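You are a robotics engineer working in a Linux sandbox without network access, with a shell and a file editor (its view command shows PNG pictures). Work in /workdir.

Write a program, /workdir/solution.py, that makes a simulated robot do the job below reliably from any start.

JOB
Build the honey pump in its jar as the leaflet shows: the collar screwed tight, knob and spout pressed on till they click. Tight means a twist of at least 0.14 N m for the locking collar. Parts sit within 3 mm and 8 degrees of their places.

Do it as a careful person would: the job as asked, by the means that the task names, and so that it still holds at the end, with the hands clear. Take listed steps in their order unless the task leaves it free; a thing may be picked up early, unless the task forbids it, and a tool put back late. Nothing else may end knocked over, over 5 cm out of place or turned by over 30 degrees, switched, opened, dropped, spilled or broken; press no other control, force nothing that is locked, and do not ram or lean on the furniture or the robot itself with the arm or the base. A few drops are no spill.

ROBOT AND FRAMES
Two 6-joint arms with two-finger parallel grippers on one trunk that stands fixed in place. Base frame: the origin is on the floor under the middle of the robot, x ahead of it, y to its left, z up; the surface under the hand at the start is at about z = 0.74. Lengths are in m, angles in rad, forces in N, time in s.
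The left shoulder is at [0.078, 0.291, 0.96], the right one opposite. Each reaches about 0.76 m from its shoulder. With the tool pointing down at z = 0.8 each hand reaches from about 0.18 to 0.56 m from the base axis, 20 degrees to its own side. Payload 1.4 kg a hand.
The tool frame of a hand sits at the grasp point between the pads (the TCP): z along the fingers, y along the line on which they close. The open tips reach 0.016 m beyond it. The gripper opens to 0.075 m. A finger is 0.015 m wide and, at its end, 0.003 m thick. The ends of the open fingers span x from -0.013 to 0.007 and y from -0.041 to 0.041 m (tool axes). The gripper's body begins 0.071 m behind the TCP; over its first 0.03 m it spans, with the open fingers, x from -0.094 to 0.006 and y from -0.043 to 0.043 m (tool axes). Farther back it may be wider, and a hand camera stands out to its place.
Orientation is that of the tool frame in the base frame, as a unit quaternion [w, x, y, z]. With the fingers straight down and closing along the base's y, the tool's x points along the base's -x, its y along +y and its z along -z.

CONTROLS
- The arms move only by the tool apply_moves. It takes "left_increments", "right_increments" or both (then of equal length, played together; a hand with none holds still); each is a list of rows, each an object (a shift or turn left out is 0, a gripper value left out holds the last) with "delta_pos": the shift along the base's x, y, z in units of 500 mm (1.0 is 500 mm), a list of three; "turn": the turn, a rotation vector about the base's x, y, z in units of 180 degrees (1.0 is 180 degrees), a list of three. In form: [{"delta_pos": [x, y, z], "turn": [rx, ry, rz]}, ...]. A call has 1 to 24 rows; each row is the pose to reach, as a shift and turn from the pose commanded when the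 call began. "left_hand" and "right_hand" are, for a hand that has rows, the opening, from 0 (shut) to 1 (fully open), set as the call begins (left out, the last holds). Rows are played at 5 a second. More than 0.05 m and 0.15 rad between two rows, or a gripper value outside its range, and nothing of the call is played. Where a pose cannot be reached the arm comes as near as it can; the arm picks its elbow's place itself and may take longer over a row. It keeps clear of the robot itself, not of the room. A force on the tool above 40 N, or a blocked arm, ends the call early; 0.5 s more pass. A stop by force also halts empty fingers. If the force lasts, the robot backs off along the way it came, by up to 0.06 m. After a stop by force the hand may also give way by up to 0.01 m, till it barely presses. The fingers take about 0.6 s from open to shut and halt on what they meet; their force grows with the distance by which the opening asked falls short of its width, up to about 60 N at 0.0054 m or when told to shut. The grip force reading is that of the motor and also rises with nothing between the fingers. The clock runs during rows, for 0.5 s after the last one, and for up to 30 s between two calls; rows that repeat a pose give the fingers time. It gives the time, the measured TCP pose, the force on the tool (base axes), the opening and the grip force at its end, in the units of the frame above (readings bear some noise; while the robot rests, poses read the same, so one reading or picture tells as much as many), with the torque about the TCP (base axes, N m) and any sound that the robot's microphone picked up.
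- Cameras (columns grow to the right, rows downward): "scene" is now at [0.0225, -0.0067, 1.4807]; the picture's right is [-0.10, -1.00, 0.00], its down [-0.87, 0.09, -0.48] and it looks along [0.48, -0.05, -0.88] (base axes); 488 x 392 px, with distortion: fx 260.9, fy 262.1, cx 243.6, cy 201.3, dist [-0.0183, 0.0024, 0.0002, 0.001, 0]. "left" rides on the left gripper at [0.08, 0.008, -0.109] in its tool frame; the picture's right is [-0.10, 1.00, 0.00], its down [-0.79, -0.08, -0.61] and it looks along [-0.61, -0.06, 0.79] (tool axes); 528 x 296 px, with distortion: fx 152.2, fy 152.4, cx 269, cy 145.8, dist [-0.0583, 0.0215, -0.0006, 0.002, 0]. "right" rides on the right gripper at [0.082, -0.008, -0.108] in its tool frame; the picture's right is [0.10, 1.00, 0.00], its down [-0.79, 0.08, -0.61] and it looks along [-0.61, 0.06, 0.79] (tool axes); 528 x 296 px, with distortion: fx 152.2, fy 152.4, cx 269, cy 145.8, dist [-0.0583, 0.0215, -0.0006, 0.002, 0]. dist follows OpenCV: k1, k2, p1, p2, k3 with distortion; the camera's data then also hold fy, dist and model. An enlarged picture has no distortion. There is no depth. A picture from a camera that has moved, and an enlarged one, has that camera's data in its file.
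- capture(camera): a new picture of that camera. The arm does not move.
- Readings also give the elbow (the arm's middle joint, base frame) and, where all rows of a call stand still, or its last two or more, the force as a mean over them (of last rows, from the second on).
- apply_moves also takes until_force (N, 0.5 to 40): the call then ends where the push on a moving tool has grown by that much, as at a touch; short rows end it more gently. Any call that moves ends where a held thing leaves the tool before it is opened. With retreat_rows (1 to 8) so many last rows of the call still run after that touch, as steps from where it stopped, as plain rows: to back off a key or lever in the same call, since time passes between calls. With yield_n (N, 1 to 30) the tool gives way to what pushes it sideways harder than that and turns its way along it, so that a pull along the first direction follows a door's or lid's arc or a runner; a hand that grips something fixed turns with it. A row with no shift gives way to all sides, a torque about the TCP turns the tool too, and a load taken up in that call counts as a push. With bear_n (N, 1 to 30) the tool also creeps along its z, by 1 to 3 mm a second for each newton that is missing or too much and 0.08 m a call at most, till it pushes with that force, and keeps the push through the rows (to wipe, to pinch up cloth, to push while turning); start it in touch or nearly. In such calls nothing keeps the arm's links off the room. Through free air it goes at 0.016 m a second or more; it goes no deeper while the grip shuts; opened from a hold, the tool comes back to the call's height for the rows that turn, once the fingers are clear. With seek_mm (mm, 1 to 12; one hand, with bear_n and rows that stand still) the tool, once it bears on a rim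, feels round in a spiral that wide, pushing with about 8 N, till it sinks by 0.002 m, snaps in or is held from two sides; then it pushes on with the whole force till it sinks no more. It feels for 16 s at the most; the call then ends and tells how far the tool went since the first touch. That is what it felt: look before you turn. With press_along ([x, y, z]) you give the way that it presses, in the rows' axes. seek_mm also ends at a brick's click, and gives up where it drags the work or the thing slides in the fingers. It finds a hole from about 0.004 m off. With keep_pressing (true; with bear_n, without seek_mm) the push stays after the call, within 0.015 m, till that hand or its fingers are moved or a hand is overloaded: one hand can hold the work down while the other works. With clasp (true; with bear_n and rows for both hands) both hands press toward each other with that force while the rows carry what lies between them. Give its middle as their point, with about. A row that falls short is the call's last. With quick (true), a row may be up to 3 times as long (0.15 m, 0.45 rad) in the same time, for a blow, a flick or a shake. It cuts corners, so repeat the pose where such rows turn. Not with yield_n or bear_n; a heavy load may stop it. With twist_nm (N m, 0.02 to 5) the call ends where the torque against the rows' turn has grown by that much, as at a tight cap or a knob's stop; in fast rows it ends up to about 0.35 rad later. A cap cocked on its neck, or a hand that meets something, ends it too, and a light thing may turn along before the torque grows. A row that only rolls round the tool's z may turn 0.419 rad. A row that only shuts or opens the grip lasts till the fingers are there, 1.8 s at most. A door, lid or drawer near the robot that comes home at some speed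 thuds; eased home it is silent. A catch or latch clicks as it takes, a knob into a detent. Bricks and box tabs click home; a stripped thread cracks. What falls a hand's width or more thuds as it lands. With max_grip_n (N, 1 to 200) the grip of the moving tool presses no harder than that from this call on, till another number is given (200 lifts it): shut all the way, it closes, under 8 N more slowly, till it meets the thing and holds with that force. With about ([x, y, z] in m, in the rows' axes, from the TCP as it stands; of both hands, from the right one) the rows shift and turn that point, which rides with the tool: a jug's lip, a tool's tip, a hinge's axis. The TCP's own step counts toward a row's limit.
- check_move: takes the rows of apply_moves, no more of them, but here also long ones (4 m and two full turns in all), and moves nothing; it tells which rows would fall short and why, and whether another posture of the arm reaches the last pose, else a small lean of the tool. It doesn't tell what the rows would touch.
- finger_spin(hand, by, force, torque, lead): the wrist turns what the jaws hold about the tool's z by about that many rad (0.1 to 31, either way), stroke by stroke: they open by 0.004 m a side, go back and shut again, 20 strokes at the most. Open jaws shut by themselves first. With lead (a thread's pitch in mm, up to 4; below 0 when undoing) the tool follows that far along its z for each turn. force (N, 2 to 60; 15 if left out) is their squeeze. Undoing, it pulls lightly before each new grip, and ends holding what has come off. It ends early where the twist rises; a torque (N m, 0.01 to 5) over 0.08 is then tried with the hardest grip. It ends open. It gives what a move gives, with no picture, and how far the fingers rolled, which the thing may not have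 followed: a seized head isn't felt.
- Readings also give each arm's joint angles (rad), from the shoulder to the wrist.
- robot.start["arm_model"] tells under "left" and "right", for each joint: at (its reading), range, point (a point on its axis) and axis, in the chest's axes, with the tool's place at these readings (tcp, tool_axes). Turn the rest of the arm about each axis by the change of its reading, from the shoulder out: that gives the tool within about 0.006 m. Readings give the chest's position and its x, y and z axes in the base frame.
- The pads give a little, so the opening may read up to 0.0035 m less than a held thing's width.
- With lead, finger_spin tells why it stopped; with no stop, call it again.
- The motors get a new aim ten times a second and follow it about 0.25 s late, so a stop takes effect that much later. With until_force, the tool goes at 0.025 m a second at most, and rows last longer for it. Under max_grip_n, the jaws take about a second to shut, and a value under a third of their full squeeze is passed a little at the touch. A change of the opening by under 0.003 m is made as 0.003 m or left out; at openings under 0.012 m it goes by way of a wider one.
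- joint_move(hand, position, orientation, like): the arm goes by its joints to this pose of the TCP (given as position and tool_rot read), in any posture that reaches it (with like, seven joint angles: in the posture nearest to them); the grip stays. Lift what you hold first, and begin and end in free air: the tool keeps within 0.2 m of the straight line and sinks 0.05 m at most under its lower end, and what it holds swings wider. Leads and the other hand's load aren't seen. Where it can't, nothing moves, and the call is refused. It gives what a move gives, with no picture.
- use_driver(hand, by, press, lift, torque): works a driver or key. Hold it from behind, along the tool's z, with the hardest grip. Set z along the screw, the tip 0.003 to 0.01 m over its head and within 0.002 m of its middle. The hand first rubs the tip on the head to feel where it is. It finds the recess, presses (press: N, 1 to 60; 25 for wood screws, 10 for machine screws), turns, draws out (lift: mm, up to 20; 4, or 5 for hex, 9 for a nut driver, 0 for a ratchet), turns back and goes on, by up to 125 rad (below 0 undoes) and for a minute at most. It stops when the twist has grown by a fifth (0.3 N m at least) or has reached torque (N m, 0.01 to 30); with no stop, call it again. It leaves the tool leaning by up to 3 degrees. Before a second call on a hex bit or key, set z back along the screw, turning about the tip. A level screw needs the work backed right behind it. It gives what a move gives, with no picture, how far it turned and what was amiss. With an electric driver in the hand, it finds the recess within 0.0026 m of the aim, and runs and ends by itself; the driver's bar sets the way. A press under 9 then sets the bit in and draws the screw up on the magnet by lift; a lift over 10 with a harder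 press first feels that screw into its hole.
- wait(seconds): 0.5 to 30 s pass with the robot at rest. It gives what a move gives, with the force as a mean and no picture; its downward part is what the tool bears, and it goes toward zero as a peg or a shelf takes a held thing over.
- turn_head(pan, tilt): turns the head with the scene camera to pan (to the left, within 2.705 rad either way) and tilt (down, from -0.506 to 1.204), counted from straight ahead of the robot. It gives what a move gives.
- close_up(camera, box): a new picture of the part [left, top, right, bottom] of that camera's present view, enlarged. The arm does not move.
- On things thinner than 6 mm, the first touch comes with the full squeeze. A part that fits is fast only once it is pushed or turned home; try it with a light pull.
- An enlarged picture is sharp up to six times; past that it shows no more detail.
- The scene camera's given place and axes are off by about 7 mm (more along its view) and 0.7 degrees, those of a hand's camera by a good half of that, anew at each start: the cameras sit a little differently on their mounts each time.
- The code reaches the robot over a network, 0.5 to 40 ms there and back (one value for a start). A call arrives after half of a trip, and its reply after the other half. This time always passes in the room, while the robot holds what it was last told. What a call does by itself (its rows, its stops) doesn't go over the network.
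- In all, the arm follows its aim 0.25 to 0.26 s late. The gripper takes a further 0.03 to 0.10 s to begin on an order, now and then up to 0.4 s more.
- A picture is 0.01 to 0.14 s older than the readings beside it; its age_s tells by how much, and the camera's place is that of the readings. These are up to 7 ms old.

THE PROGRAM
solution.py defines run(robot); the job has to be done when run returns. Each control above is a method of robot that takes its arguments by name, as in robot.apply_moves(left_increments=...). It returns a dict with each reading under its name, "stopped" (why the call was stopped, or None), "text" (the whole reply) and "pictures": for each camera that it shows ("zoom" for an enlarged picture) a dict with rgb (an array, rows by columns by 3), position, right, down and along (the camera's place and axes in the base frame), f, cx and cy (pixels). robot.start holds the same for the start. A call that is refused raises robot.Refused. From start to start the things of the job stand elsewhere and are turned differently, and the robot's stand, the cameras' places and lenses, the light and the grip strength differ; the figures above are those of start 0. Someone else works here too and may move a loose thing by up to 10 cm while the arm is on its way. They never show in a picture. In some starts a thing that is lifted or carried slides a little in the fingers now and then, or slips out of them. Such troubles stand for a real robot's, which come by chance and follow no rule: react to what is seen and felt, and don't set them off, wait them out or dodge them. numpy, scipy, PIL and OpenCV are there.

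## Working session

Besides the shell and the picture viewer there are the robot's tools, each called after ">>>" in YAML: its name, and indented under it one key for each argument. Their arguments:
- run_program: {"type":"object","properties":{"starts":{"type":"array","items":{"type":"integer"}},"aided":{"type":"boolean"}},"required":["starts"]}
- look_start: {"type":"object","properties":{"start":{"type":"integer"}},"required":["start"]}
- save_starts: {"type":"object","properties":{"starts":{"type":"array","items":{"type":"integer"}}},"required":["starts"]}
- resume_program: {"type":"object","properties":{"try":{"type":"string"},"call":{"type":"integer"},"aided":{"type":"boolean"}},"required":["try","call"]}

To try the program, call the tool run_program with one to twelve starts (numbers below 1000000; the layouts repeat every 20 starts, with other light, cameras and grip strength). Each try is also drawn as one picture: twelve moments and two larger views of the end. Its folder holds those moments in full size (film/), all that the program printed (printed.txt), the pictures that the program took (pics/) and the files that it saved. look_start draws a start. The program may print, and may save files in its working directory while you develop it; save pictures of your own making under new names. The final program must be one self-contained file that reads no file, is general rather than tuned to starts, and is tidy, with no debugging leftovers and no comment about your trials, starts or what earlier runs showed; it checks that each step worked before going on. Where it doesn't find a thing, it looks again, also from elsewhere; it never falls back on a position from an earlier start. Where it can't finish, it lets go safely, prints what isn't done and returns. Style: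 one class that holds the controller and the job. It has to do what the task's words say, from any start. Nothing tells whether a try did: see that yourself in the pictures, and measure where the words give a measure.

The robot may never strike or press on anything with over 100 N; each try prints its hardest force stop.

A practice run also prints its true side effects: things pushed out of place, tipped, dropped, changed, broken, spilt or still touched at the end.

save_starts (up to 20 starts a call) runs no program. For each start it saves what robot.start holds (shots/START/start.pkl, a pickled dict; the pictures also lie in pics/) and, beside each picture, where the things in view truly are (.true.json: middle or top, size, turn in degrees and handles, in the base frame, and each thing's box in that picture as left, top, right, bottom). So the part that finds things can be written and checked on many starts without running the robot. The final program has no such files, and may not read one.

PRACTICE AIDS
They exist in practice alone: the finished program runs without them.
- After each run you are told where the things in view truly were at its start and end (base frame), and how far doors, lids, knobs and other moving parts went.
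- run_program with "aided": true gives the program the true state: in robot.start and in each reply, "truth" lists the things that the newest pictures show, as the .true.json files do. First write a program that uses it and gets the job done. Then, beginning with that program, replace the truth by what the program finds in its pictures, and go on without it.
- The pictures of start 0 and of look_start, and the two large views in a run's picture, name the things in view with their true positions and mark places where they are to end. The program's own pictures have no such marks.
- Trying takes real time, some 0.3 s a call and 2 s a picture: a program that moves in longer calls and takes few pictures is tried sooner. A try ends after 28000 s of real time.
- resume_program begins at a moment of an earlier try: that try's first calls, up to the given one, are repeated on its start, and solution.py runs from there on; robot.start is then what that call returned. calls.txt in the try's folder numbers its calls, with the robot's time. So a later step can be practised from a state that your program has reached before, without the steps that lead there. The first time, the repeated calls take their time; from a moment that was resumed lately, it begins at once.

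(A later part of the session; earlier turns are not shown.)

```bash
cd /workdir && cat src/j_plan.py src/k_handle.py
```

```text
    # ---- planning

    def hold_costs(self, arm, frames, grips, things, lift=LIFT, spare=SPARE, approach=APPROACH):
        """What it costs an arm to be at a part in each of these poses by each grip; infinite where it can't."""
        if frames.ndim > 2 and len(frames) > 1 and frames.size * len(grips.tools) > 16 * 100000:
            return np.concatenate([self.hold_costs(arm, half, grips, things, lift, spare, approach)
                                   for half in np.array_split(frames, 2)])
        tools = frames[..., None, :, :] @ grips.tools
        costs = np.where(tools[..., 2, 2] < 0.2, 0.0, np.inf)
        openings = np.broadcast_to(grips.widths + spare, costs.shape)

        def reach(tools, _):
            return 25 * (leeway(motor_angles(arm, tools)) - 0.04)

        def room(tools, openings):
            gap = hand_room(tools, openings, things) / MM
            return np.maximum(gap - 0.5, (gap + 2.5) / 25)

        def shut_room(tools, openings):
            return 3 * finger_room(tools, openings - spare - 1 * MM, things) / MM + 5

        def elbow_room(tools, _):
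            return limb_room(true_links(arm, motor_angles(arm, tools)), things) / MM - 3

        def comfort(tools, _):
            postures = motor_angles(arm, tools) + 0.25 * arm.side * np.eye(6)[0]
            return 1 / (0.01 + postures ** 2 @ (0.5, 0.1, 0, 0, 0.15, 0.1))
        ends = [*dict.fromkeys([(0, 0), (lift, 0), (0, approach)])]
        tests = [*itertools.product((reach, room), [*ends, (lift / 2, 0)]), *itertools.product([elbow_room], ends),
                 (shut_room, (0, 0)), (comfort, (0, 0))]
        for test, (up, back) in tests:
            live = np.isfinite(costs)
            if live.any():
                margin = test(pose(up * Z) @ tools[live] @ pose(-back * Z), openings[live])
                costs[live] += np.where(margin > 0, 1 / (np.abs(margin) + 0.1), np.inf)
        return costs

    def gate_pose(self, gate):
        """The pose of a part as it begins to pass a gate."""
        upright = placed(self.kit.body.chain)[:3, :3] if self.kit.body.done else np.eye(3)
        heading = rot(rotvec(upright) * Z)
        return pose(carry(placed(gate.host.chain), gate.point) - gate.height * Z, heading)

    def rest_pose(self, part):
        """Where a part comes to rest on its seat."""
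        frame = self.gate_pose(part.seat.gates[-1])
        frame[2, 3] = part.seat.height
        return frame

    def seat_costs(self, arm, part, grips):
        """What it costs to put a part on its seat: for each depth to let go at, each turn of it and each grip."""
        gates, depths = part.seat.gates, part.seat.depths
        frames = pose(-np.outer(depths, Z))[:, None] @ self.gate_pose(gates[-1]) @ part.symmetries
        lift = self.gate_pose(gates[0])[2, 3] + HOVER - frames[0, 0, 2, 3]
        costs = self.hold_costs(arm, frames, grips, self.standing(part), lift, RELEASE)
        if part.seat.clicks:
            costs[..., length(carry(grips.tools, 8 * MM * Z)[:, :2]) > 14 * MM] = np.inf
        live = np.isfinite(costs)
        if live.any():
            postures = motor_angles(arm, (frames[:, :, None] @ grips.tools)[live])
            frames = links(postures)
            lever = length((frames[:, 6] - frames[:, 3])[:, :2, 3])
            costs[live] += 0.2 / leeway(postures) + 3 * np.tanh((lever / 0.15) ** 2) * part.seat.clicks
        return costs + 0.5 * np.arange(len(depths))[:, None, None]

    def free_spots(self, part, ups):
        """Poses in which a part can be set down on the board with one of these sides up, at the roomiest places."""
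        flat = lay_flat(part, pose(rotation=swing(ups, Z)) @ pose(-part.shape.middle))
        flat[:, 2, 3] -= headroom(part.shape, pose(0.5 * Z) @ flat)[0] - 0.5
        turns = [spin(Z, steps(0, 0 if part.round and frame[2, 2] > 0.9 else 340, 20) * DEG) @ frame for frame in flat]
        others = [item for item in self.standing(part) if item.name not in ("board", "table", "room", "trunk")]
        room = cv2.distanceTransform(1 - footprint(others, 90), cv2.DIST_L2, 5) * CELL
        places = grid(steps(-90, 90, 1), steps(-90, 90, 1), [0]) * CELL
        appeal = self.chance.normal(0, 1 * MM, len(places)) - 0.03 * length(places - (-0.1, 0, 0))
        offsets, footing = part.beads[:, :3] - part.shape.middle, (26 if part is self.kit.lid else 44) * MM
        core = part.shape.middle + unit(offsets) * np.minimum(length(offsets), footing)[:, None]
        spots = []
        for turn in np.vstack(turns):
            gaps = cv2.erode(room, footprint([thing("", part.shape, node(turn))], 25)).ravel()
            on_board = ground(places + carry(turn, core).min(0)) + ground(places + carry(turn, core).max(0)) == 0
            worth = np.where(on_board & (gaps > 9 * MM), np.minimum(gaps, 35 * MM) + appeal, -np.inf)
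            for _ in range(8):
                if np.isfinite(worth.max()):
                    spots.append(pose(places[worth.argmax()]) @ turn)
                    worth[length(places - places[worth.argmax()]) < 50 * MM] = -np.inf
        return np.reshape(spots, (-1, 4, 4))

    def detours(self, part, direct):
        """Spots to set a part down at and take it anew; the cost of finishing from each, and by each grip."""
        spots, things = self.free_spots(part, part.rests), self.standing(part)
        holds = np.array([self.hold_costs(arm, spots[:, None] @ part.symmetries, part.grips, things).min(1)
                          for arm in self.arms])
        by_grip, rolling = direct, spots[:, 2, 2] < 0.9
        for _ in range(3):
            by_spot = (holds + by_grip[:, None]).min((0, 2)) + DETOUR * (1 + rolling * part.round)
            by_grip = np.minimum(direct, (holds + by_spot[:, None]).min(1, initial=np.inf) + part.grips.costs)
        return spots, by_spot, by_grip

    def direct_costs(self, part):
        return np.array([self.seat_costs(arm, part, part.grips).min((0, 1)) for arm in self.arms]) + part.grips.costs

    def plan_strokes(self):
        """The arm, and its grip, that can turn the collar farthest at a stroke; and the collar's turns along it."""
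        tools = tool_pose(17 * MM * Z, 0, steps(-40, 50, 5) * DEG) @ pose(np.array([2, 0, -6]) * MM)
        ways = Record(tools=tools, widths=np.full(len(tools), COLLAR_WIDTH))
        turns = spin(Z, steps(360, -360, -5) * DEG)
        frames = pose(np.r_[self.rest_pose(self.kit.collar)[:2, 3], COLLAR_HOME]) @ turns
        costs = np.array([self.hold_costs(arm, frames, ways, self.standing(), 0, RELEASE) for arm in self.arms])
        for count in range(25, 4, -2):
            sums = np.lib.stride_tricks.sliding_window_view(costs, count, axis=1).sum(-1)
            if np.isfinite(sums.min()):
                side, first, k = np.unravel_index(sums.argmin(), sums.shape)
                return self.arms[side], turns[first:first + count] @ tools[k]
        raise RuntimeError("no hand can turn the collar")

    def plan_pick(self, part):
        """The best way to take a loose part.

        In a tight place the hand may come from straight above, and askew: the part then turns to the fingers.
        """
        frames, things = placed(part.chain) @ part.symmetries, self.standing(part)
        ways, picks = [], []
        for turn, along in [(SKEWS[0], True)] + [(turn, False) for turn in SKEWS]:
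            way = Record(skew=pose(8 * MM * Z, rot(turn)) @ pose(-8 * MM * Z), spare=SPARE + 20 * MM * length(turn),
                         along=along)
            askew = Record(tools=part.grips.tools @ way.skew, widths=part.grips.widths)
            costs = np.array([self.hold_costs(arm, frames, askew, things, LIFT, way.spare, APPROACH * along)
                              for arm in self.arms])
            tools, live = frames[:, None] @ askew.tools, np.isfinite(costs).any(0)
            if not along:
                live[live] = fitting(thing("", part.shape, *part.chain), tools[live],
                                     np.broadcast_to(askew.widths + way.spare, live.shape)[live], -Z)
            costs += np.where(live, 0.5 * (not along) + 12 * length(turn), np.inf)
            costs += sum(3 * (angle_between(tools[..., :3, 2], tried) < 20 * DEG) for tried in part.tried)
            ways.append(way)
            picks.append(costs)
            if np.min(picks) < 3:
                break
        onward = self.direct_costs(part)
        if (picks + onward[:, None]).min() > 1.5 * DETOUR:
            onward = self.detours(part, onward)[2]
        costs = picks + np.square(picks) / 10 + onward[:, None]
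        best = way, side, turn, k = np.unravel_index(costs.argmin(), costs.shape)
        return Record(arm=self.arms[side], grip=part.symmetries[turn] @ part.grips.tools[k], width=part.grips.widths[k],
                      cost=costs[best], risk=np.array(picks)[best], onward=onward, **vars(ways[way]))

    def plan_drag(self, part, plan):
        """The arm, the pose of its shut fingertips on a part, and a shift that betters a plan to take it; or None.

        The steeper the fingers stand, the better they catch.
        """
        frame, things = placed(part.chain), self.standing(part)
        steady = part.name in SQUAT and abs(frame[2, 2]) > 0.95
        if not steady and np.isfinite(plan.cost):
            return None
        corners = carry(frame, part.shape.corners)
        heights = corners @ (frame[:3, 2] * frame[2, 2] if steady else Z)
        top = corners[heights > heights.max() - 0.5 * MM].mean(0)
        shifts = np.multiply.outer((0.04, 0.08, 0.12), hoop(1, 0, count=24)[1:]).reshape(-1, 3)
        ways = pose(np.multiply.outer(steps(0.125, 1, 0.125), shifts)) @ frame
        shifts = shifts[(clearance(pose(3 * MM * Z) @ ways, part.beads, things).min(0) > -1 * MM)
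                        & (np.abs(headroom(part.shape, ways[-1]).min(0)) < 3 * MM)]
        ends = pose(shifts)[:, None] @ frame @ part.symmetries
        picks = np.array([self.hold_costs(arm, ends, part.grips, things).min(1) for arm in self.arms])
        picks, best = (picks + plan.onward[:, None]).min((0, 2)), (plan.cost, None)
        for arm in self.arms:
            leans = grid(steps(-180, 175, 5), steps(0, 70, 5), steps(-180, 170, 10)) * DEG
            for _ in range(3):
                tips = tool_pose(top, *leans.T) @ pose(np.array([-1, 0, -16]) * MM)
                tips[:, 2, 3] += np.abs(tips[:, 2, :2]) @ (4 * MM, 4 * MM)
                costs = self.hold_costs(arm, np.eye(4), Record(tools=tips, widths=0.0), things, HOVER, 0, 0)
                costs += 2 / np.maximum(-tips[:, 2, 2] - tips[:, 2, 0].clip(-0.3), 0.01)
                few = np.argsort(costs)[:150]
                leans = np.repeat(leans[few], 30, 0) + self.chance.normal(0, 2 * DEG, (4500, 3))
            ways = pose(np.multiply.outer((0.3, 0.6, 1), shifts))
            costs = (self.hold_costs(arm, ways, Record(tools=tips[few], widths=0.0), things, HOVER, 0, 0).mean(0)
                     + costs[few] + picks[:, None])
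            if costs.min(initial=np.inf) < best[0]:
                shift, k = np.unravel_index(costs.argmin(), costs.shape)
                best = costs.min(), (arm, tips[few[k]], shifts[shift])
        return best[1]

    # ---- handling

    def pick(self, part, plan):
        """Takes hold of a part; gives the arm that has it."""
        if not np.isfinite(plan.cost):
            part.chain, part.views, part.guesses = (), [], []
            raise RuntimeError(f"no hand can get at the {part.name}")
        arm, grip = plan.arm, plan.grip @ plan.skew
        planned = placed(part.chain) @ grip
        part.tried.append(planned[:3, 2])
        self.set_fingers(arm, plan.width + plan.spare)
        way = planned[:3, 2] if plan.along else -Z
        self.travel(arm, pose(-APPROACH * way) @ planned)
        if not self.confirm(arm, part) or length(twist(planned, placed(part.chain) @ grip) * REACH) > 8 * MM:
            raise RuntimeError(f"the {part.name} was not where it had been")
        tool = placed(part.chain) @ grip
        # On the board's edge, the finger on the low side has to touch first, or the part is pushed off.
        sides = ground(carry(tool, np.outer((plan.width / 2, -plan.width / 2), Y) + 8 * MM * Z))
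        self.close_in(arm, tool @ pose(2.5 * MM * np.sign(sides[0] - sides[1]) * Y), way)
        self.grasp(arm, plan.width, part.force, plan.spare - SPARE)
        slip = twist(tool, arm.tool.pose) * (1, 0, 1, 0, 1, 0)
        held = node(inverse(twisted(plan.grip, slip)), 2 * MM, 3 * DEG)
        arm.part, part.width = part, min(arm.width, plan.width)
        part.chain, part.views, part.guesses = (arm.tool, held), [], []
        return arm

    def drag(self, part, plan):
        """Draws a part to a better place with the shut fingertips on top of it; tells whether there was a way.

        The tips first rub a small circle, so that they drop into the part's hole if it has one.
        """
        way = self.plan_drag(part, plan)
        if way:
            arm, tool, shift = way
            self.set_fingers(arm, 0)
            self.travel(arm, pose(HOVER * Z) @ tool)
            self.look(arm, tool[:3, 3], 80 * MM)
            self.line_up(arm, pose(4 * MM * Z) @ tool, -Z, 1.5 * MM, 15 * MM * Z)
            self.glide(arm, pose(-2 * MM * Z) @ tool, 0.1)
            arm.push = 2.0
            rub = np.vstack([hoop(4, -2, count=8), -2 * Z]) * MM
            self.drive(arm, [motor_angles(arm, pose(spot) @ tool) for spot in rub], 0.1)
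            self.glide(arm, pose(shift - 2 * MM * Z) @ tool, 0.15)
            arm.push = 0.0
            self.glide(arm, pose(shift + HOVER * Z) @ tool)
            part.guesses = list(pose(np.outer((0, 1), shift)) @ placed(part.chain))
            part.chain, part.views, part.tried = (), [], []
        return bool(way)

    def close_in(self, arm, tool, way):
        """Brings the open fingers along a way to a grip."""
        for back, within in (0.6 * APPROACH, 2.5 * MM), (0, 1.2 * MM):
            self.glide(arm, pose(-back * way) @ tool)
            self.line_up(arm, pose(-back * way) @ tool, way, within)

    def grasp(self, arm, width, force, extra=0.0):
        """Shuts the fingers gently, and then firmly if they have met something of this width, or some extra."""
        self.set_fingers(arm, 0, 8)
        if arm.width > width + 3.5 * MM:
            self.set_fingers(arm, 0, min(force, 18))
        if not -3.5 * MM < arm.width - width < 3.5 * MM + extra:
            self.back_off(arm, width + SPARE + extra)
            raise RuntimeError("the fingers missed the part")
        self.set_fingers(arm, 0, force)

    def lift(self, arm):
        """Raises the held part straight up, clear of what it stood on."""
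        held, middle = self.held_pose(arm), arm.part.shape.middle
        depth = (carry(self.gate_pose(arm.part.seat.gates[0]), middle) - carry(held, middle))[2]
        self.glide(arm, pose((max(depth + HOVER, 0) if on_pump(held) else LIFT) * Z) @ true_links(arm, arm.wanted)[6])

    def back_off(self, arm, opening):
        """Opens the fingers and draws the hand back along them."""
        self.set_fingers(arm, opening)
        self.glide(arm, arm.tool.pose @ pose(-APPROACH * Z))

    def let_go(self, arm):
        self.part_with(arm)
        self.back_off(arm, arm.width + RELEASE + 1 * MM)

    def measure(self, arm, around, radius, helpers=(), hosts=()):
        """Places the held part in the hand, and what it is to go on, by all cameras that can see them."""
        part, held = arm.part, arm.part.chain[1]
        hands, hosts = [arm, *helpers], [host for host in hosts if host.chain]
        for host in hosts:
            frame = placed(host.chain)
            host.chain = node(pose((host.seat.height - frame[2, 3]) * Z) @ frame, *host.seat.play),
        views = [view for hand in hands for view in self.look(hand, around, radius)]
        views.append(self.snap(self.scene, around, radius))
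        zooms = views[1::2] + views[-1:]
        pivots = [0] if "ball" in part.name else steps(-24, 24, 2)
        slips = twist_grid(steps(-12, 12, 1.5), [0], steps(-12, 12, 1.5), [0], pivots, [0])
        pad = pose(8 * MM * Z)
        slips, doubt = pad @ twisted(np.eye(4), slips) @ inverse(pad), length(slips / np.repeat([8 * MM, 16 * DEG], 3))
        motions = arm.tool.pose @ slips @ inverse(arm.tool.pose)
        scores = sum(try_motions(view, motions, max(1.0, 0.7 * MM * view.size[1] / 2 / radius), [part.name])
                     for view in zooms)
        held.pose = held.prior = slips[(scores - 0.04 * doubt).argmax()] @ held.pose
        nodes = [held, self.scene.chain[0], *[hand.tool for hand in helpers], *[host.chain[0] for host in hosts]]
        names = [part.name, *LANDMARKS, *[host.name for host in hosts]]
        fit(views, nodes, np.array([1.5, 1, 0.6, 0.3, 0]) * MM, names)

    def attend(self, arm, point, descent):
        """Sends the free hand to watch a point from across the line of sight of this arm, which is to descend."""
        helper, own = self.other(arm), unit(point - placed(arm.chain)[:3, 3])
        lowered = [thing(item.name, item.shape, node(pose(-descent * Z)), *item.chain, margin=5 * MM)
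                   for item in arm.things]

        def worth(sights):
            return np.abs(np.cross(sights[:, :3, 2], own)[:, 2]) + 0.3 * sights[:, 2, 2]
        return [helper] * any(self.go_to_watch(helper, point + rise * Z, (0.24, 0.28, 0.33, 0.4), worth, lowered)
                              for rise in (0, 50 * MM))

    def tool_over(self, arm, gate, turn, height):
        """The tool's pose with the held part so high over a gate."""
        return pose(height * Z) @ self.gate_pose(gate) @ turn @ inverse(arm.part.chain[1].pose)

    def offset(self, arm, gate, turn):
        """How far the held part is from entering a gate."""
        mouth = carry(placed(gate.host.chain), gate.point)
        return carry(arm.tool.pose @ inverse(self.tool_over(arm, gate, turn, 0)), mouth) - mouth

    def align(self, arm, gate, turn, helpers):
        """Brings the held part to just over a gate."""
        part = arm.part
        for allowed in np.array([1.2, 1.2, 1.6, 2])[:gate.looks] * gate.within:
            mouth = carry(placed(gate.host.chain), gate.point)
            middle = (mouth + carry(self.held_pose(arm), part.shape.middle)) / 2
            self.measure(arm, middle, 0.8 * part.shape.reach + 25 * MM, helpers, [gate.host])
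            miss, tool = self.offset(arm, gate, turn), self.tool_over(arm, gate, turn, 5 * MM)
            if length(miss[:2]) < allowed and miss[2] < 9 * MM:
                return
            if miss[2] > 12 * MM:
                self.glide(arm, tool)
            point = carry(inverse(self.tool_over(arm, gate, turn, 0)), carry(placed(gate.host.chain), gate.point))
            self.line_up(arm, tool, -Z, gate.within, point)

    def seek(self, arm, force=5):
        """Feels round on a rim till the held part sinks in."""
        self.send(arm, [arm.aim] * 2, bear_n=force, seek_mm=4, press_along=[0, 0, -1])

    def put(self, arm, turn, depth):
        """Lowers the held part through the gates of its seat, watched by the other hand."""
        gates = arm.part.seat.gates
        self.travel(arm, self.tool_over(arm, gates[0], turn, HOVER))
        descent = self.held_pose(arm)[2, 3] - self.gate_pose(gates[-1])[2, 3] + depth
        helpers = self.attend(arm, carry(placed(gates[-1].host.chain), gates[-1].point).clip((-1, -1, 0.1)), descent)
        for gate in gates:
            retreat = self.offset(arm, gate, turn)[2] if gate is not gates[0] else 0
            for _ in range(4):
                self.align(arm, gate, turn, helpers)
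                below = min(depth, 9 * MM)
                self.glide(arm, self.tool_over(arm, gate, turn, -below), 0.06)
                if self.offset(arm, gate, turn)[2] > 5.5 * MM - below:
                    self.seek(arm)
                if self.offset(arm, gate, turn)[2] < 5.5 * MM - below:
                    break
                self.glide(arm, self.tool_over(arm, gate, turn, max(retreat, 12 * MM)))
            else:
                raise RuntimeError(f"the {arm.part.name} did not go in")
        if depth > below:
            self.glide(arm, self.tool_over(arm, gate, turn, -depth), 0.15)
        return helpers

    def shove(self, arm, tool, force):
        """A short push straight down with the tool at a pose; it eases off within the same call."""
        self.glide(arm, tool)
        light, arm.push = arm.push, force
        rows = row_aims(arm.aim, arm.wanted + yielding(arm, arm.wanted), 0.8)
        arm.push = light
        return self.send(arm, rows + rows[-1:] * 2 + rows[::-1] + [arm.aim])

    def press(self, arm):
        """Pushes the held part home, harder by steps and then rocking it, till it clicks."""
        part, gate = arm.part, arm.part.seat.gates[-1]
        offs = length(twist(self.gate_pose(gate) @ part.symmetries, self.held_pose(arm))[:, 3:])
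        turn, rocks = part.symmetries[offs.argmin()], [spin(axis, 2.5 * DEG) for axis in (Y, -Y, X, -X)]
        arm.push = 3.0
        for force, rock in [(force, np.eye(4)) for force in range(13, 32, 3)] + [(31, rock) for rock in rocks]:
            if self.clicked or not self.shove(arm, self.tool_over(arm, gate, rock @ turn, -part.seat.depths[0]), force):
                break
        arm.push = 0.0
        self.glide(arm, self.tool_over(arm, gate, turn, part.seat.height - self.gate_pose(gate)[2, 3]))
```

```bash
cd /workdir && cat src/e_arm.py src/d_wfind.py
```

```text
# ---------------------------------------------------------------- the arms

SIDES = {"left": 1, "right": -1}
JOINT_AXES = np.array([Z, Y, Y, Y, Z, X])
JOINT_SEATS = pose(MM * np.array([(0, 0, 0), (20, 0, 0), (0, 0, 264), (245, 0, 60), (74, 0, 0), (0, 0, 0)]))
JOINT_SEATS[2] = JOINT_SEATS[2] @ spin(Y, -np.pi / 2)
TOOL_SEAT = pose((0.1663, 0, -0.044), rot(Y * np.pi / 2))
JOINT_LOW = np.array([-2.0, -1.5, 0.45, -1.51, -1.51, -2.04])
JOINT_HIGH = np.array([2.0, 2.0, 2.9, 1.51, 1.51, 2.04])
LINK_MASSES = (1, (0, 0, 0.13), 1.4), (2, (0.13, 0, 0.05), 1.0), (3, (0.06, 0, 0.02), 0.45), (5, (0.057, 0, 0), 1.0)
STIFFNESS = np.array([80, 80, 80, 12, 12, 12])
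FRICTION_LAG = np.array([4, 15, 11, 10, 8, 6]) * 1e-3
SAG = np.array([0, -2, -3, 1, 0, 0]) * 1e-3
BACKLASH = 0.002
FULL_OPENING = 0.075
TRUNK = shape(solid(grid((-60, 162), (-412, 412), (835, 895))), solid(drum([(30, 890), (30, 1500)], (-35, 0))))

# What the readings don't tell of an arm, in rows of six: the place of its foot, the seat of its tool,
# and for each joint its zero, its give under load, its backlash and what is left over.
FLAW_MEAN = np.ravel([[0.007, 0, -0.006, 0, -0.021, 0], [0] * 6, [0] * 6,
                      [0, 0.001, 0, 0.0045, 0.006, 0], [BACKLASH] * 6, [0] * 6])
FLAW_SPREAD = np.ravel([[0.02, 0.02, 0.008, 0.008, 0.01, 0.016], [0.001] * 3 + [0.007] * 3,
                        [0.012, 0.014, 0.014, 0.05, 0.05, 0.05], [1e-4, 0.001, 0.0015, 0.004, 0.006, 0.001],
                        [0.0007] * 6, [0.001, 0.001, 0.001, 0.002, 0.002, 0.002]])


def links(angles):
    """The frames of the six joints and of the tool, from the arm's foot."""
    frames = [np.eye(4)]
    for k in range(6):
        frames.append(frames[-1] @ JOINT_SEATS[k] @ spin(JOINT_AXES[k], angles[..., k]))
    return np.stack(frames[1:] + [frames[-1] @ TOOL_SEAT], -3)


def tool_at(angles):
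    return links(angles)[..., 6, :, :]


def joint_angles(tools):
    """The joint angles that bring the tool to these poses; out of reach, the elbow is left straight."""
    wrist = carry(tools, (-0.044, 0, -0.1663))
    heading = np.arctan2(wrist[..., 1], wrist[..., 0])
    axes = rot(np.multiply.outer(-heading, Z)) @ tools[..., :3, :3]
    pitch = (np.arctan2(-axes[..., 2, 2], axes[..., 0, 2]) + np.pi / 2) % (2 * np.pi) - np.pi / 2
    yaw = np.arcsin(np.clip(axes[..., 1, 2], -1, 1))
    roll = np.arctan2(np.sin(pitch) * axes[..., 0, 1] + np.cos(pitch) * axes[..., 2, 1],
                      (axes[..., 1, 1] + 1e-12) / np.maximum(np.cos(yaw), 1e-6))
    out = length(wrist[..., :2]) - 0.02 - 0.074 * np.cos(pitch)
    up = wrist[..., 2] + 0.074 * np.sin(pitch)
    upper, fore = 0.264, np.hypot(0.245, 0.06)
    bend = np.arccos(np.clip((out ** 2 + up ** 2 - upper ** 2 - fore ** 2) / (2 * upper * fore), -1, 1))
    shoulder = np.arctan2(out, up) - np.arctan2(fore * np.sin(bend), upper + fore * np.cos(bend))
    elbow = bend + np.arctan2(0.06, 0.245)
    return np.stack([heading, shoulder, elbow, pitch - shoulder - elbow + np.pi / 2, yaw, roll], -1)


def leeway(angles):
    """How far the nearest joint is from the end of its range."""
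    return np.minimum(angles - JOINT_LOW, JOINT_HIGH - angles).min(-1)


def levers(frames, point):
    """How a point moves with each joint."""
    axes = np.einsum("kij,kj->ki", frames[:6, :3, :3], JOINT_AXES)
    return np.cross(axes, point - frames[:6, :3, 3])


def burden(arm):
    """The downward force on the tool: the weight of what it holds, less the push that it exerts."""
    return (arm.part.weight if arm.part else 0.0) - arm.push


def yielding(arm, angles):
    """How far the aim has to lie beyond these angles for the soft joints to hold them."""
    frames = links(angles)
    return SAG + levers(frames, frames[6, :3, 3])[:, 2] * burden(arm) / STIFFNESS


def joint_errors(arm, angles, flaws):
    frames = links(angles)
    load = -burden(arm) * levers(frames, frames[6, :3, 3])[:, 2]
    for k, at, mass in LINK_MASSES:
        load -= 9.81 * mass * levers(frames, carry(frames[k], at))[:, 2] * (np.arange(6) <= k)
    flank = np.clip(arm.flank + load / 0.04, -1, 1)
    return np.einsum("...kj,kj->...j", flaws[..., 2:, :], [np.ones(6), load, flank, np.ones(6)])


def true_links(arm, angles, flaws=None):
    """Where the links truly are, in the kit's frame, when the motors read these angles."""
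    flaws = arm.flaws if flaws is None else flaws
    flaws = flaws.reshape(flaws.shape[:-1] + (6, 6))
    errors = joint_errors(arm, angles if angles.ndim == 1 else angles[len(angles) // 2], flaws)
    frames = twisted(arm.foot, flaws[..., :1, :]) @ links(angles + errors)
    frames[..., 6, :, :] = twisted(frames[..., 6, :, :], flaws[..., 1, :])
    return frames


def motor_angles(arm, tools):
    """The readings at which the tool truly has these poses; exact for one, near enough for a stack."""
    flaws = arm.flaws.reshape(6, 6)
    true = joint_angles(inverse(twisted(arm.foot, flaws[0])) @ tools @ inverse(twisted(np.eye(4), flaws[1])))
    angles = true - joint_errors(arm, arm.angles, flaws)
    for _ in range(2 * (tools.ndim == 2)):
        angles = true - joint_errors(arm, angles, flaws)
    return angles


def tool_doubt(arm):
    """The tool's pose as reckoned, its slopes against the arm's flaws, and its covariance."""
    tools = true_links(arm, arm.angles, arm.flaws + 1e-5 * np.eye(37, 36, -1))[:, 6]
    slopes = twist(tools[0], tools[1:]).T / 1e-5
    return tools[0], slopes, slopes @ arm.doubt @ slopes.T


def learn_flaws(arm, seen, information):
    """A Kalman update of the arm's flaws from a fit that placed the tool."""
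    reckoned, slopes, doubt = tool_doubt(arm)
    gain = arm.doubt @ slopes.T @ np.linalg.inv(doubt)
    arm.flaws = arm.flaws + gain @ twist(reckoned, seen)
    arm.doubt = arm.doubt - gain @ (doubt - np.linalg.inv(np.linalg.inv(doubt) + information)) @ gain.T


def note_travel(arm, angles):
    """Takes in a new reading: backlash changes sides, and what was only locally true fades."""
    travel, arm.angles = angles - arm.angles, angles
    arm.flank = np.clip(arm.flank - travel / BACKLASH, -1, 1)
    kept = np.r_[np.ones(30), np.exp(-np.abs(travel) / 0.2 - 0.02)]
    arm.flaws = arm.flaws * kept
    arm.doubt = arm.doubt * np.outer(kept, kept) + np.diag((1 - kept ** 2) * FLAW_SPREAD ** 2)


def row_aims(start, end, pace):
    """Joint aims from one to another, no farther apart than a row may be."""
    tools = tool_at(np.linspace(start, end, 9))
    hops = twist(tools[:-1], tools[1:])
    count = 8 * max(length(hops[:, :3]).max() / 0.04, length(hops[:, 3:]).max() / 0.13, np.abs(end - start).max() / 1.2)
    return list(np.linspace(start, end, 2 + int(count / pace))[1:])


def tool_pose(position, heading, tilt, roll=0.0):
    """A tool that leans from straight down toward a heading."""
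    return pose(position) @ spin(Z, heading) @ spin(Y, np.pi - np.asarray(tilt)) @ spin(Z, roll)


# A finger, level by level from its tip: z, x of the near and of the far edge, and thickness.
FINGER = np.array([(16, 5.4, -3, 3), (8, 6.2, -12.3, 3.9), (-14, 8.3, -26.7, 6.4), (-26, 9.4, -34.5, 10),
                   (-40, 10.8, -43.6, 14.4), (-56, 12.3, -56, 19), (-71, 12.3, -80, 20)])


def finger_shape(side):
    levels = [[(x, side * y, z) for y in (0, thick) for x in (near, far)] for z, near, far, thick in FINGER]
    inner_near, inner_far, outer_near, _ = np.swapaxes(levels, 0, 1)
    lines = inner_near[:6], inner_far[:5], outer_near[:6], [outer_near[0], inner_near[0], inner_far[0]]
    return shape(*[edge(line, 0, 1.5) for line in lines], *[solid(a + b) for a, b in zip(levels, levels[1:])])


def finger_beads(side):
    rows = []
    for z, count in (14.2, 2), (9, 3), (2, 4), (-6, 4), (-14, 4), (-24, 4), (-36, 4), (-50, 4), (-62, 5):
        near, far, thick = (np.interp(-z, -FINGER[:, 0], column) for column in FINGER.T[1:])
        across = np.linspace(near - thick / 2, far + thick / 2, count)
        spare = max(-z / 12, 0)
        rows.append(beads(grid(across, [side * (thick / 2 + spare)], [z]), thick / 2 + spare))
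    return np.vstack(rows)


FINGER_SHAPES = {side: finger_shape(side) for side in (-1, 1)}
FINGER_BEADS = {side: finger_beads(side) for side in (-1, 1)}
PALM = shape(solid(grid((-92, 12), (-46, 46), (-84, -58))), solid(grid((-100, -70), (-16, 16), (-116, -84))),
             solid(drum([(31, -84), (31, -175)], (-44, 0))), solid(grid((-20, 80), (-12, 12), (-128, -112))),
             solid(grid((73, 103), (-19, 19), (-131, -101))))
PALM_BEADS = np.vstack([beads(grid((-1, -22, -43, -64, -84), (-36, -12, 12, 36), [-71]), 13),
                        beads(grid([-44], [0], (-108, -140, -170)), 33), beads([(-86, 0, -100)], 20),
                        beads(grid((0, 22, 44, 66), [0], [-120]), 8), beads(grid([88], (-7, 7), [-116]), 14.5)])
LIMBS = {1: ([(0, 0, 70), (0, 0, 264)], 42), 2: ([(0, 0, 0), (50, 0, 58), (245, 0, 60)], 38),
         3: ([(74, 0, -30), (74, 0, 100)], 42)}
LIMB_SHAPES = {k: shape(*pipe(path, radius).solids) for k, (path, radius) in LIMBS.items()}
LIMB_BEADS = {k: edge(path, radius, 45)[:, (0, 1, 2, 6)] for k, (path, radius) in LIMBS.items()}


# ---------------------------------------------------------------- finding loose parts

SEARCH_AREA = grid(steps(-230, 230, 5), steps(-340, 330, 5), [0]) * MM
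SEARCH_AREA = SEARCH_AREA[clearance(pose(SEARCH_AREA), beads([Z], 8), [thing("", KEEP_OUT), thing("", JAR)]) > 0]


def ground(points):
    """The height of the board or the table under points."""
    x, y = points[..., 0] / MM, points[..., 1] / MM
    return -BOARD_THICK * MM * ((np.abs(x - np.mean(BOARD_X)) > np.ptp(BOARD_X) / 2 - 2) | (np.abs(y) > BOARD_Y[1] - 2))


def on_pump(frame):
    """Whether a part in this pose is in the jar or over it."""
    return (np.abs(frame[..., :2, 3]) < (44 * MM, 70 * MM)).all(-1)


def headroom(form, frames):
    """How far a shape in these poses is above the board, and how far above the table beside it."""
    points = np.vstack([form.edges[form.edges[:, 6] == 0, :3], form.corners])
    points = carry(frames.astype(np.float32), points[thinned(len(points), 173)]).astype(np.float32)
    floor = ground(points)
    return np.array([np.where(side, points[..., 2] - floor, 1).min(-1) for side in (floor == 0, floor < 0)])


def leveller(part, frames):
    """The turns that bring a part from these poses to the nearest way in which it lies on a flat top."""
    up = frames[..., 2, :3]
    if part.round:
        nearest = part.ups[np.abs(np.arccos(up[..., 2:].clip(-1, 1)) - np.arccos(part.ups[:, 2])).argmin(-1)]
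        nearest = nearest * Z + unit(up * (1, 1, 0)) * nearest[..., :1]
    else:
        nearest = part.ups[(up @ part.ups.T).argmax(-1)]
    return pose(part.shape.middle, swing(up, nearest)) @ pose(-part.shape.middle)


def steadiness(part, frames):
    """1 for poses in which a part lies flat or leans across the board's edge, 0 for those in which it can't rest."""
    room = np.abs(headroom(part.shape, frames))
    lean = length(rotvec(leveller(part, frames)[..., :3, :3]))
    return 1 / (1 + np.minimum(room.max(0) / (3 * MM), lean / (5 * DEG) + room.min(0) / (3 * MM)) ** 2)


def lay_flat(part, frames):
    frames = frames @ inverse(leveller(part, frames))
    frames[..., 2, 3] -= headroom(part.shape, frames).min(0)
    return frames


def sketches(form, count=40):
    """A shape's visible outline, thinned out, from each of many sides."""
    if not hasattr(form, "sides"):
        height, turn = np.linspace(-0.995, 0.995, 200), 2.39996 * np.arange(200)
        form.sides = np.c_[np.sqrt(1 - height ** 2)[:, None] * np.c_[np.cos(turn), np.sin(turn)], height]
        form.sketches = []
        for eye in form.middle + 0.45 * form.sides:
            points, tangents = contour(form, eye)
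            seen = np.flatnonzero(~hidden(eye, points, [thing("", form)]))
            form.sketches.append(np.c_[points, tangents][seen[np.linspace(0, len(seen) - 1, count).astype(int)]])
        form.sketches = np.array(form.sketches, np.float32)
    return form.sides, form.sketches


def tints(view):
    """Where the picture is red, where yellow and where neither of these nor green."""
    red, green, blue = np.moveaxis(cv2.GaussianBlur(view.rgb, (0, 0), 1).astype(np.float32) + 8, 2, 0)
    masks = {"red": (red > 1.9 * green) & (red > 1.9 * blue), "yellow": (green > 1.6 * blue) & (red > 0.9 * green)}
    masks["plain"] = ~(masks["red"] | masks["yellow"] | (green > 1.15 * np.maximum(red, blue)))
    masks["red"] |= (cv2.dilate(np.uint8(masks["red"]), np.ones((25, 25))) > 0) & (red + green + blue < 150)
    return masks


def clues(view):
    """What a view shows beyond the things that are known: its other edges, and which pixels those things cover."""
    back = inverse(placed(view.chain))
    covered, explained = np.zeros((2, *view.size[::-1]), np.uint8)
    scale = view.focal[0] * MM / length(back[:3, 3])
    for item in view.things:
        _, pixels, normals = outline(view, item, view.things)
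        for pixel, along in zip(pixels, normals[:, ::-1] * (3.5, -3.5) * scale):
            cv2.line(explained, *np.int32([pixel - along, pixel + along]).tolist(), 1, 3)
        for piece in item.shape.solids if item.name not in ("board", "table", "room") else ():
            corners = carry(back @ placed(item.chain), piece.corners)
            hull = cv2.convexHull(np.int32(project(view, corners[corners[:, 2] > 0.03]).clip(-3000, 3000)))
            if hull is not None and (piece.reach > 12 * MM or item.name != "stands"):
                for mask in [covered] if item.name == "jar" else [covered, explained]:
                    cv2.fillConvexPoly(mask, hull, 1)
    return Record(view=view, back=back, scale=scale, distances=edge_distances(view, explained > 0), tints=tints(view),
                  covered=cv2.erode(covered, np.ones((3, 3))) > 0)


def evidence(clue, tint, tolerance):
    """Eight maps of how much an outline pixel speaks for a part of this tint."""
    blur = max(tolerance * clue.scale, 1.0)
    close = 1 / (1 + (clue.distances / np.float32(blur)) ** 2)
    tinted = cv2.dilate(np.uint8(clue.tints[tint]), np.ones((2 * int(blur) + 3,) * 2)) > 0
    worth = np.where(tinted, close - 0.5 * close.mean(0) + (-0.2 if tint == "plain" else 0.1), -0.25)
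    return worth * ~clue.covered


def weigh(form, frames, clue, maps):
    """How much a view speaks for each of these poses of a shape."""
    frames = (clue.back @ frames).astype(np.float32)
    middles = carry(frames, form.middle)
    off = np.abs(project(clue.view, middles) - clue.view.size / 2) - clue.view.size / 2
    seen = np.flatnonzero(off.max(1) < form.reach / MM * clue.scale / 2)
    sides, library = sketches(form)
    sketch = library[(-(middles[seen, None] @ frames[seen, :3, :3])[:, 0] @ sides.T).argmax(1)]
    turned = frames[seen, :3, :3].swapaxes(1, 2)
    local, tangents = sketch[..., :3] @ turned + frames[seen, None, :3, 3], sketch[..., 3:] @ turned
    along = tangents[..., :2] - local[..., :2] * (tangents[..., 2:] / local[..., 2:])
    scores = np.zeros(len(frames))
    scores[seen] = look_up(maps, project(clue.view, local), along[..., ::-1] * np.float32((1, -1))).mean(1)
    return scores


def busy_places(found, tint, area):
    """The places on the board and around it at which nearly all views show something of this tint."""
    places = area + np.outer(ground(area) + 10 * MM, Z)
    votes = np.zeros((2, len(places)))
    for clue in found:
        size = 2 * int(12 * clue.scale) + 1
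        marks = (clue.distances.min(0) < 1) & (cv2.dilate(np.uint8(clue.tints[tint]), np.ones((3, 3))) > 0)
        busy = cv2.blur(np.float32(marks), (size, size)) * size > 0.8
        states = np.broadcast_to(np.where(clue.covered, 0, 2 - busy), (8,) + busy.shape)
        state = look_up(states, project(clue.view, carry(clue.back, places)), places)
        votes += state == 1, state == 2
    return places[votes[0] > 3 * votes[1]]


def likely_poses(part, found, chance, area=SEARCH_AREA):
    """A few poses of a part that the views speak for, bred from random ones on the ground."""
    places, form, count = busy_places(found, part.tint, area), part.shape, part.tries
    if not len(places):
        return []
    places = chance.choice(places, count) + chance.normal(0, 3 * MM, (count, 3))
    at_edge = np.ptp(ground(places[:, None] + hoop(form.reach, 0, count=8)), axis=1) > 0
    leans = chance.normal(0, 0.35, (count, 3)) * np.outer(chance.random(count) < 0.05 + 0.5 * at_edge, (1, 1, 0))
    frames = (pose(places, rot(leans)) @ spin(Z, chance.uniform(0, 2 * np.pi, count))
              @ pose(rotation=swing(chance.choice(part.ups, count), Z))
              @ chance.choice(part.symmetries, count) @ pose(-form.middle))
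    frames[:, 2, 3] -= headroom(form, frames).min(0)
    for tolerance in 3 + form.reach / 0.025, 4, 3.2, 2.5, 2, 1.5, 1.2:
        scores = sum(weigh(form, frames, clue, evidence(clue, part.tint, tolerance)) for clue in found)
        order = np.argsort(-scores)[:2000]
        frames = frames[order]
        frames = frames[np.argsort(-scores[order] * (tolerance + steadiness(part, frames)))]
        kinds = np.c_[carry(frames, form.middle)[:, :2] / 0.01, frames[:, :3, 2] / 0.4, frames[:, :3, 1] / 0.4]
        kinds = kinds[:, :5 if part.round else 8].round()
        best = frames[np.sort(np.unique(kinds, axis=0, return_index=True)[1])[:int(12 * tolerance ** 2)]]
        spread = 0.5 * tolerance * MM * np.array([1, 1, 1] + [2 / form.reach] * 2 + [(2 + 9 * part.round) / form.reach])
        changes = chance.normal(0, spread * chance.uniform(0.3, 1.5, (4000, 1)))
        frames = twisted(np.resize(best, (4000, 4, 4)) @ pose(form.middle), changes) @ pose(-form.middle)
        frames[:2000] = lay_flat(part, frames[:2000])
        frames[2000:3600, 2, 3] -= headroom(form, frames[2000:3600]).min(0)
        frames[-len(best):] = best
    return list(best[:4])


def fit_part(part, link, views, slacks=(1.5 * MM, 0.8 * MM, 0)):
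    """Fits a loose part to the views; one that lies nearly flat is taken to lie flat."""
    def hold():
        if "ball" in part.name:
            link.pose = pose(link.pose[:3, 3])
        flat = lay_flat(part, link.pose)
        if length(twist(flat, link.pose) / np.repeat([4 * MM, 0.2 * MM / part.shape.reach + 6 * DEG], 3)) < 1:
            link.pose = flat
    return fit(views, [link], slacks, [part.name], hold)


def showing(views, part, *chain):
    """The same views, with a part taken to be at the end of this chain, or with none, left out."""
    added = [thing(part.name, part.shape, *chain)] if chain else []
    return [Record(**{**vars(view), "things": [item for item in view.things if item.name != part.name] + added})
            for view in views]


def knob_likeness(view, frame):
    """How well red fills the knob's outline and ends there; seen from below, it has to show its dark hole."""
    camera, corners = placed(view.chain), carry(frame, SHAPES["knob"].corners)
    middle = carry(frame, SHAPES["knob"].middle)
    rim = corners[cv2.convexHull(np.float32(project(view, carry(inverse(camera), corners))), returnPoints=False)[:, 0]]
    rim = rim[~hidden(camera[:3, 3], rim, view.things, start=50 * MM)]
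    if not len(rim):
        return 0.0
    red, green, _ = np.moveaxis(colours(view, middle + np.multiply.outer((0.88, 1.12), rim - middle)), 2, 0)
    inside, outside = red > 1.5 * green
    hole, face = colours(view, carry(frame, np.array([hoop(2.5, 0), hoop(12, 0)]) * MM))[..., 0].mean(1)
    holeless = unit(camera[:3, 3] - middle) @ frame[:3, 2] < -0.3 and hole > 0.75 * face
    return (inside & ~outside).mean() * (0.2 if holeless else 1)


def support(part, frame, clue):
    """How much a view speaks for a pose of a part."""
    score = weigh(part.shape, frame[None], clue, evidence(clue, part.tint, 1.2))[0]
    if score > 0 and "ball" in part.name:
        red, _, blue = colours(clue.view, frame[None, :3, 3])[0]
        return score * (red > 0.65 * blue)
    return score * knob_likeness(clue.view, frame) ** 2 if score > 0 and part.name == "knob" else score


def best_fit(part, frames, found):
    """The best fitting node for a part from these poses on, and how much views from several places speak for it."""
    best = -1.0, None
    if part.name == "knob" and len(frames):
        frames = [*frames, lay_flat(part, pose(carry(frames[0], part.shape.middle)))]
    for frame in frames:
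        link = node(frame, 3 * MM, 5 * DEG)
        fit_part(part, link, showing([clue.view for clue in found], part, link))
        places = {}
        for clue in found:
            places.setdefault(id(clue.view.chain[0]), []).append(support(part, link.pose, clue))
        scores = np.sort([max(each, key=abs) for each in places.values()])
        score = (scores.sum() - 0.5 * scores[-1]) * (0.6 + 0.4 * steadiness(part, link.pose))
        astray = length((SEARCH_AREA - carry(link.pose, part.shape.middle))[:, :2]).min() > 8 * MM
        if not astray and not on_pump(pose(carry(link.pose, part.shape.corners))).any():
            best = max(best, (score, link), key=lambda item: item[0])
    return best
```

```bash
cd /workdir && ls runs | tail -20 && ls runs/063_start1003 && grep -n -i -E "stop|force" runs/063_start1003/calls.txt | head -20; head -30 runs/063_start1003/calls.txt; cat runs/063_start1003/printed.txt
```

```text
060_start122
060_start124
060_start125
060_start126
060_start133
060_start137
061_start137
062_start137
063_start1000
063_start1001
063_start1002
063_start1003
063_start1004
063_start1005
063_start1006
063_start1007
063_start1008
063_start1009
063_start1010
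063_start1011
calls.txt
film
film.png
pics
printed.txt
solution.py
1 1.5 s joint_move
2 3.1 s joint_move
3 3.2 s capture
4 3.6 s close_up
5 3.6 s close_up
6 3.7 s close_up
7 3.8 s close_up
8 4.0 s close_up
9 4.0 s close_up
10 4.1 s close_up
11 4.2 s close_up
12 4.4 s close_up
13 4.5 s close_up
14 4.5 s close_up
15 4.6 s close_up
16 10.0 s apply_moves
17 12.2 s apply_moves
18 13.4 s wait
19 13.4 s capture
20 13.5 s close_up
21 14.8 s close_up
22 16.9 s apply_moves
23 18.1 s wait
24 18.1 s capture
25 18.3 s close_up
26 23.7 s apply_moves
27 25.1 s apply_moves
28 27.4 s apply_moves
29 28.7 s wait
30 28.7 s capture
Trouble: the body slipped out of the fingers.
Trouble: the right hand has met something.
The pump is built.
```

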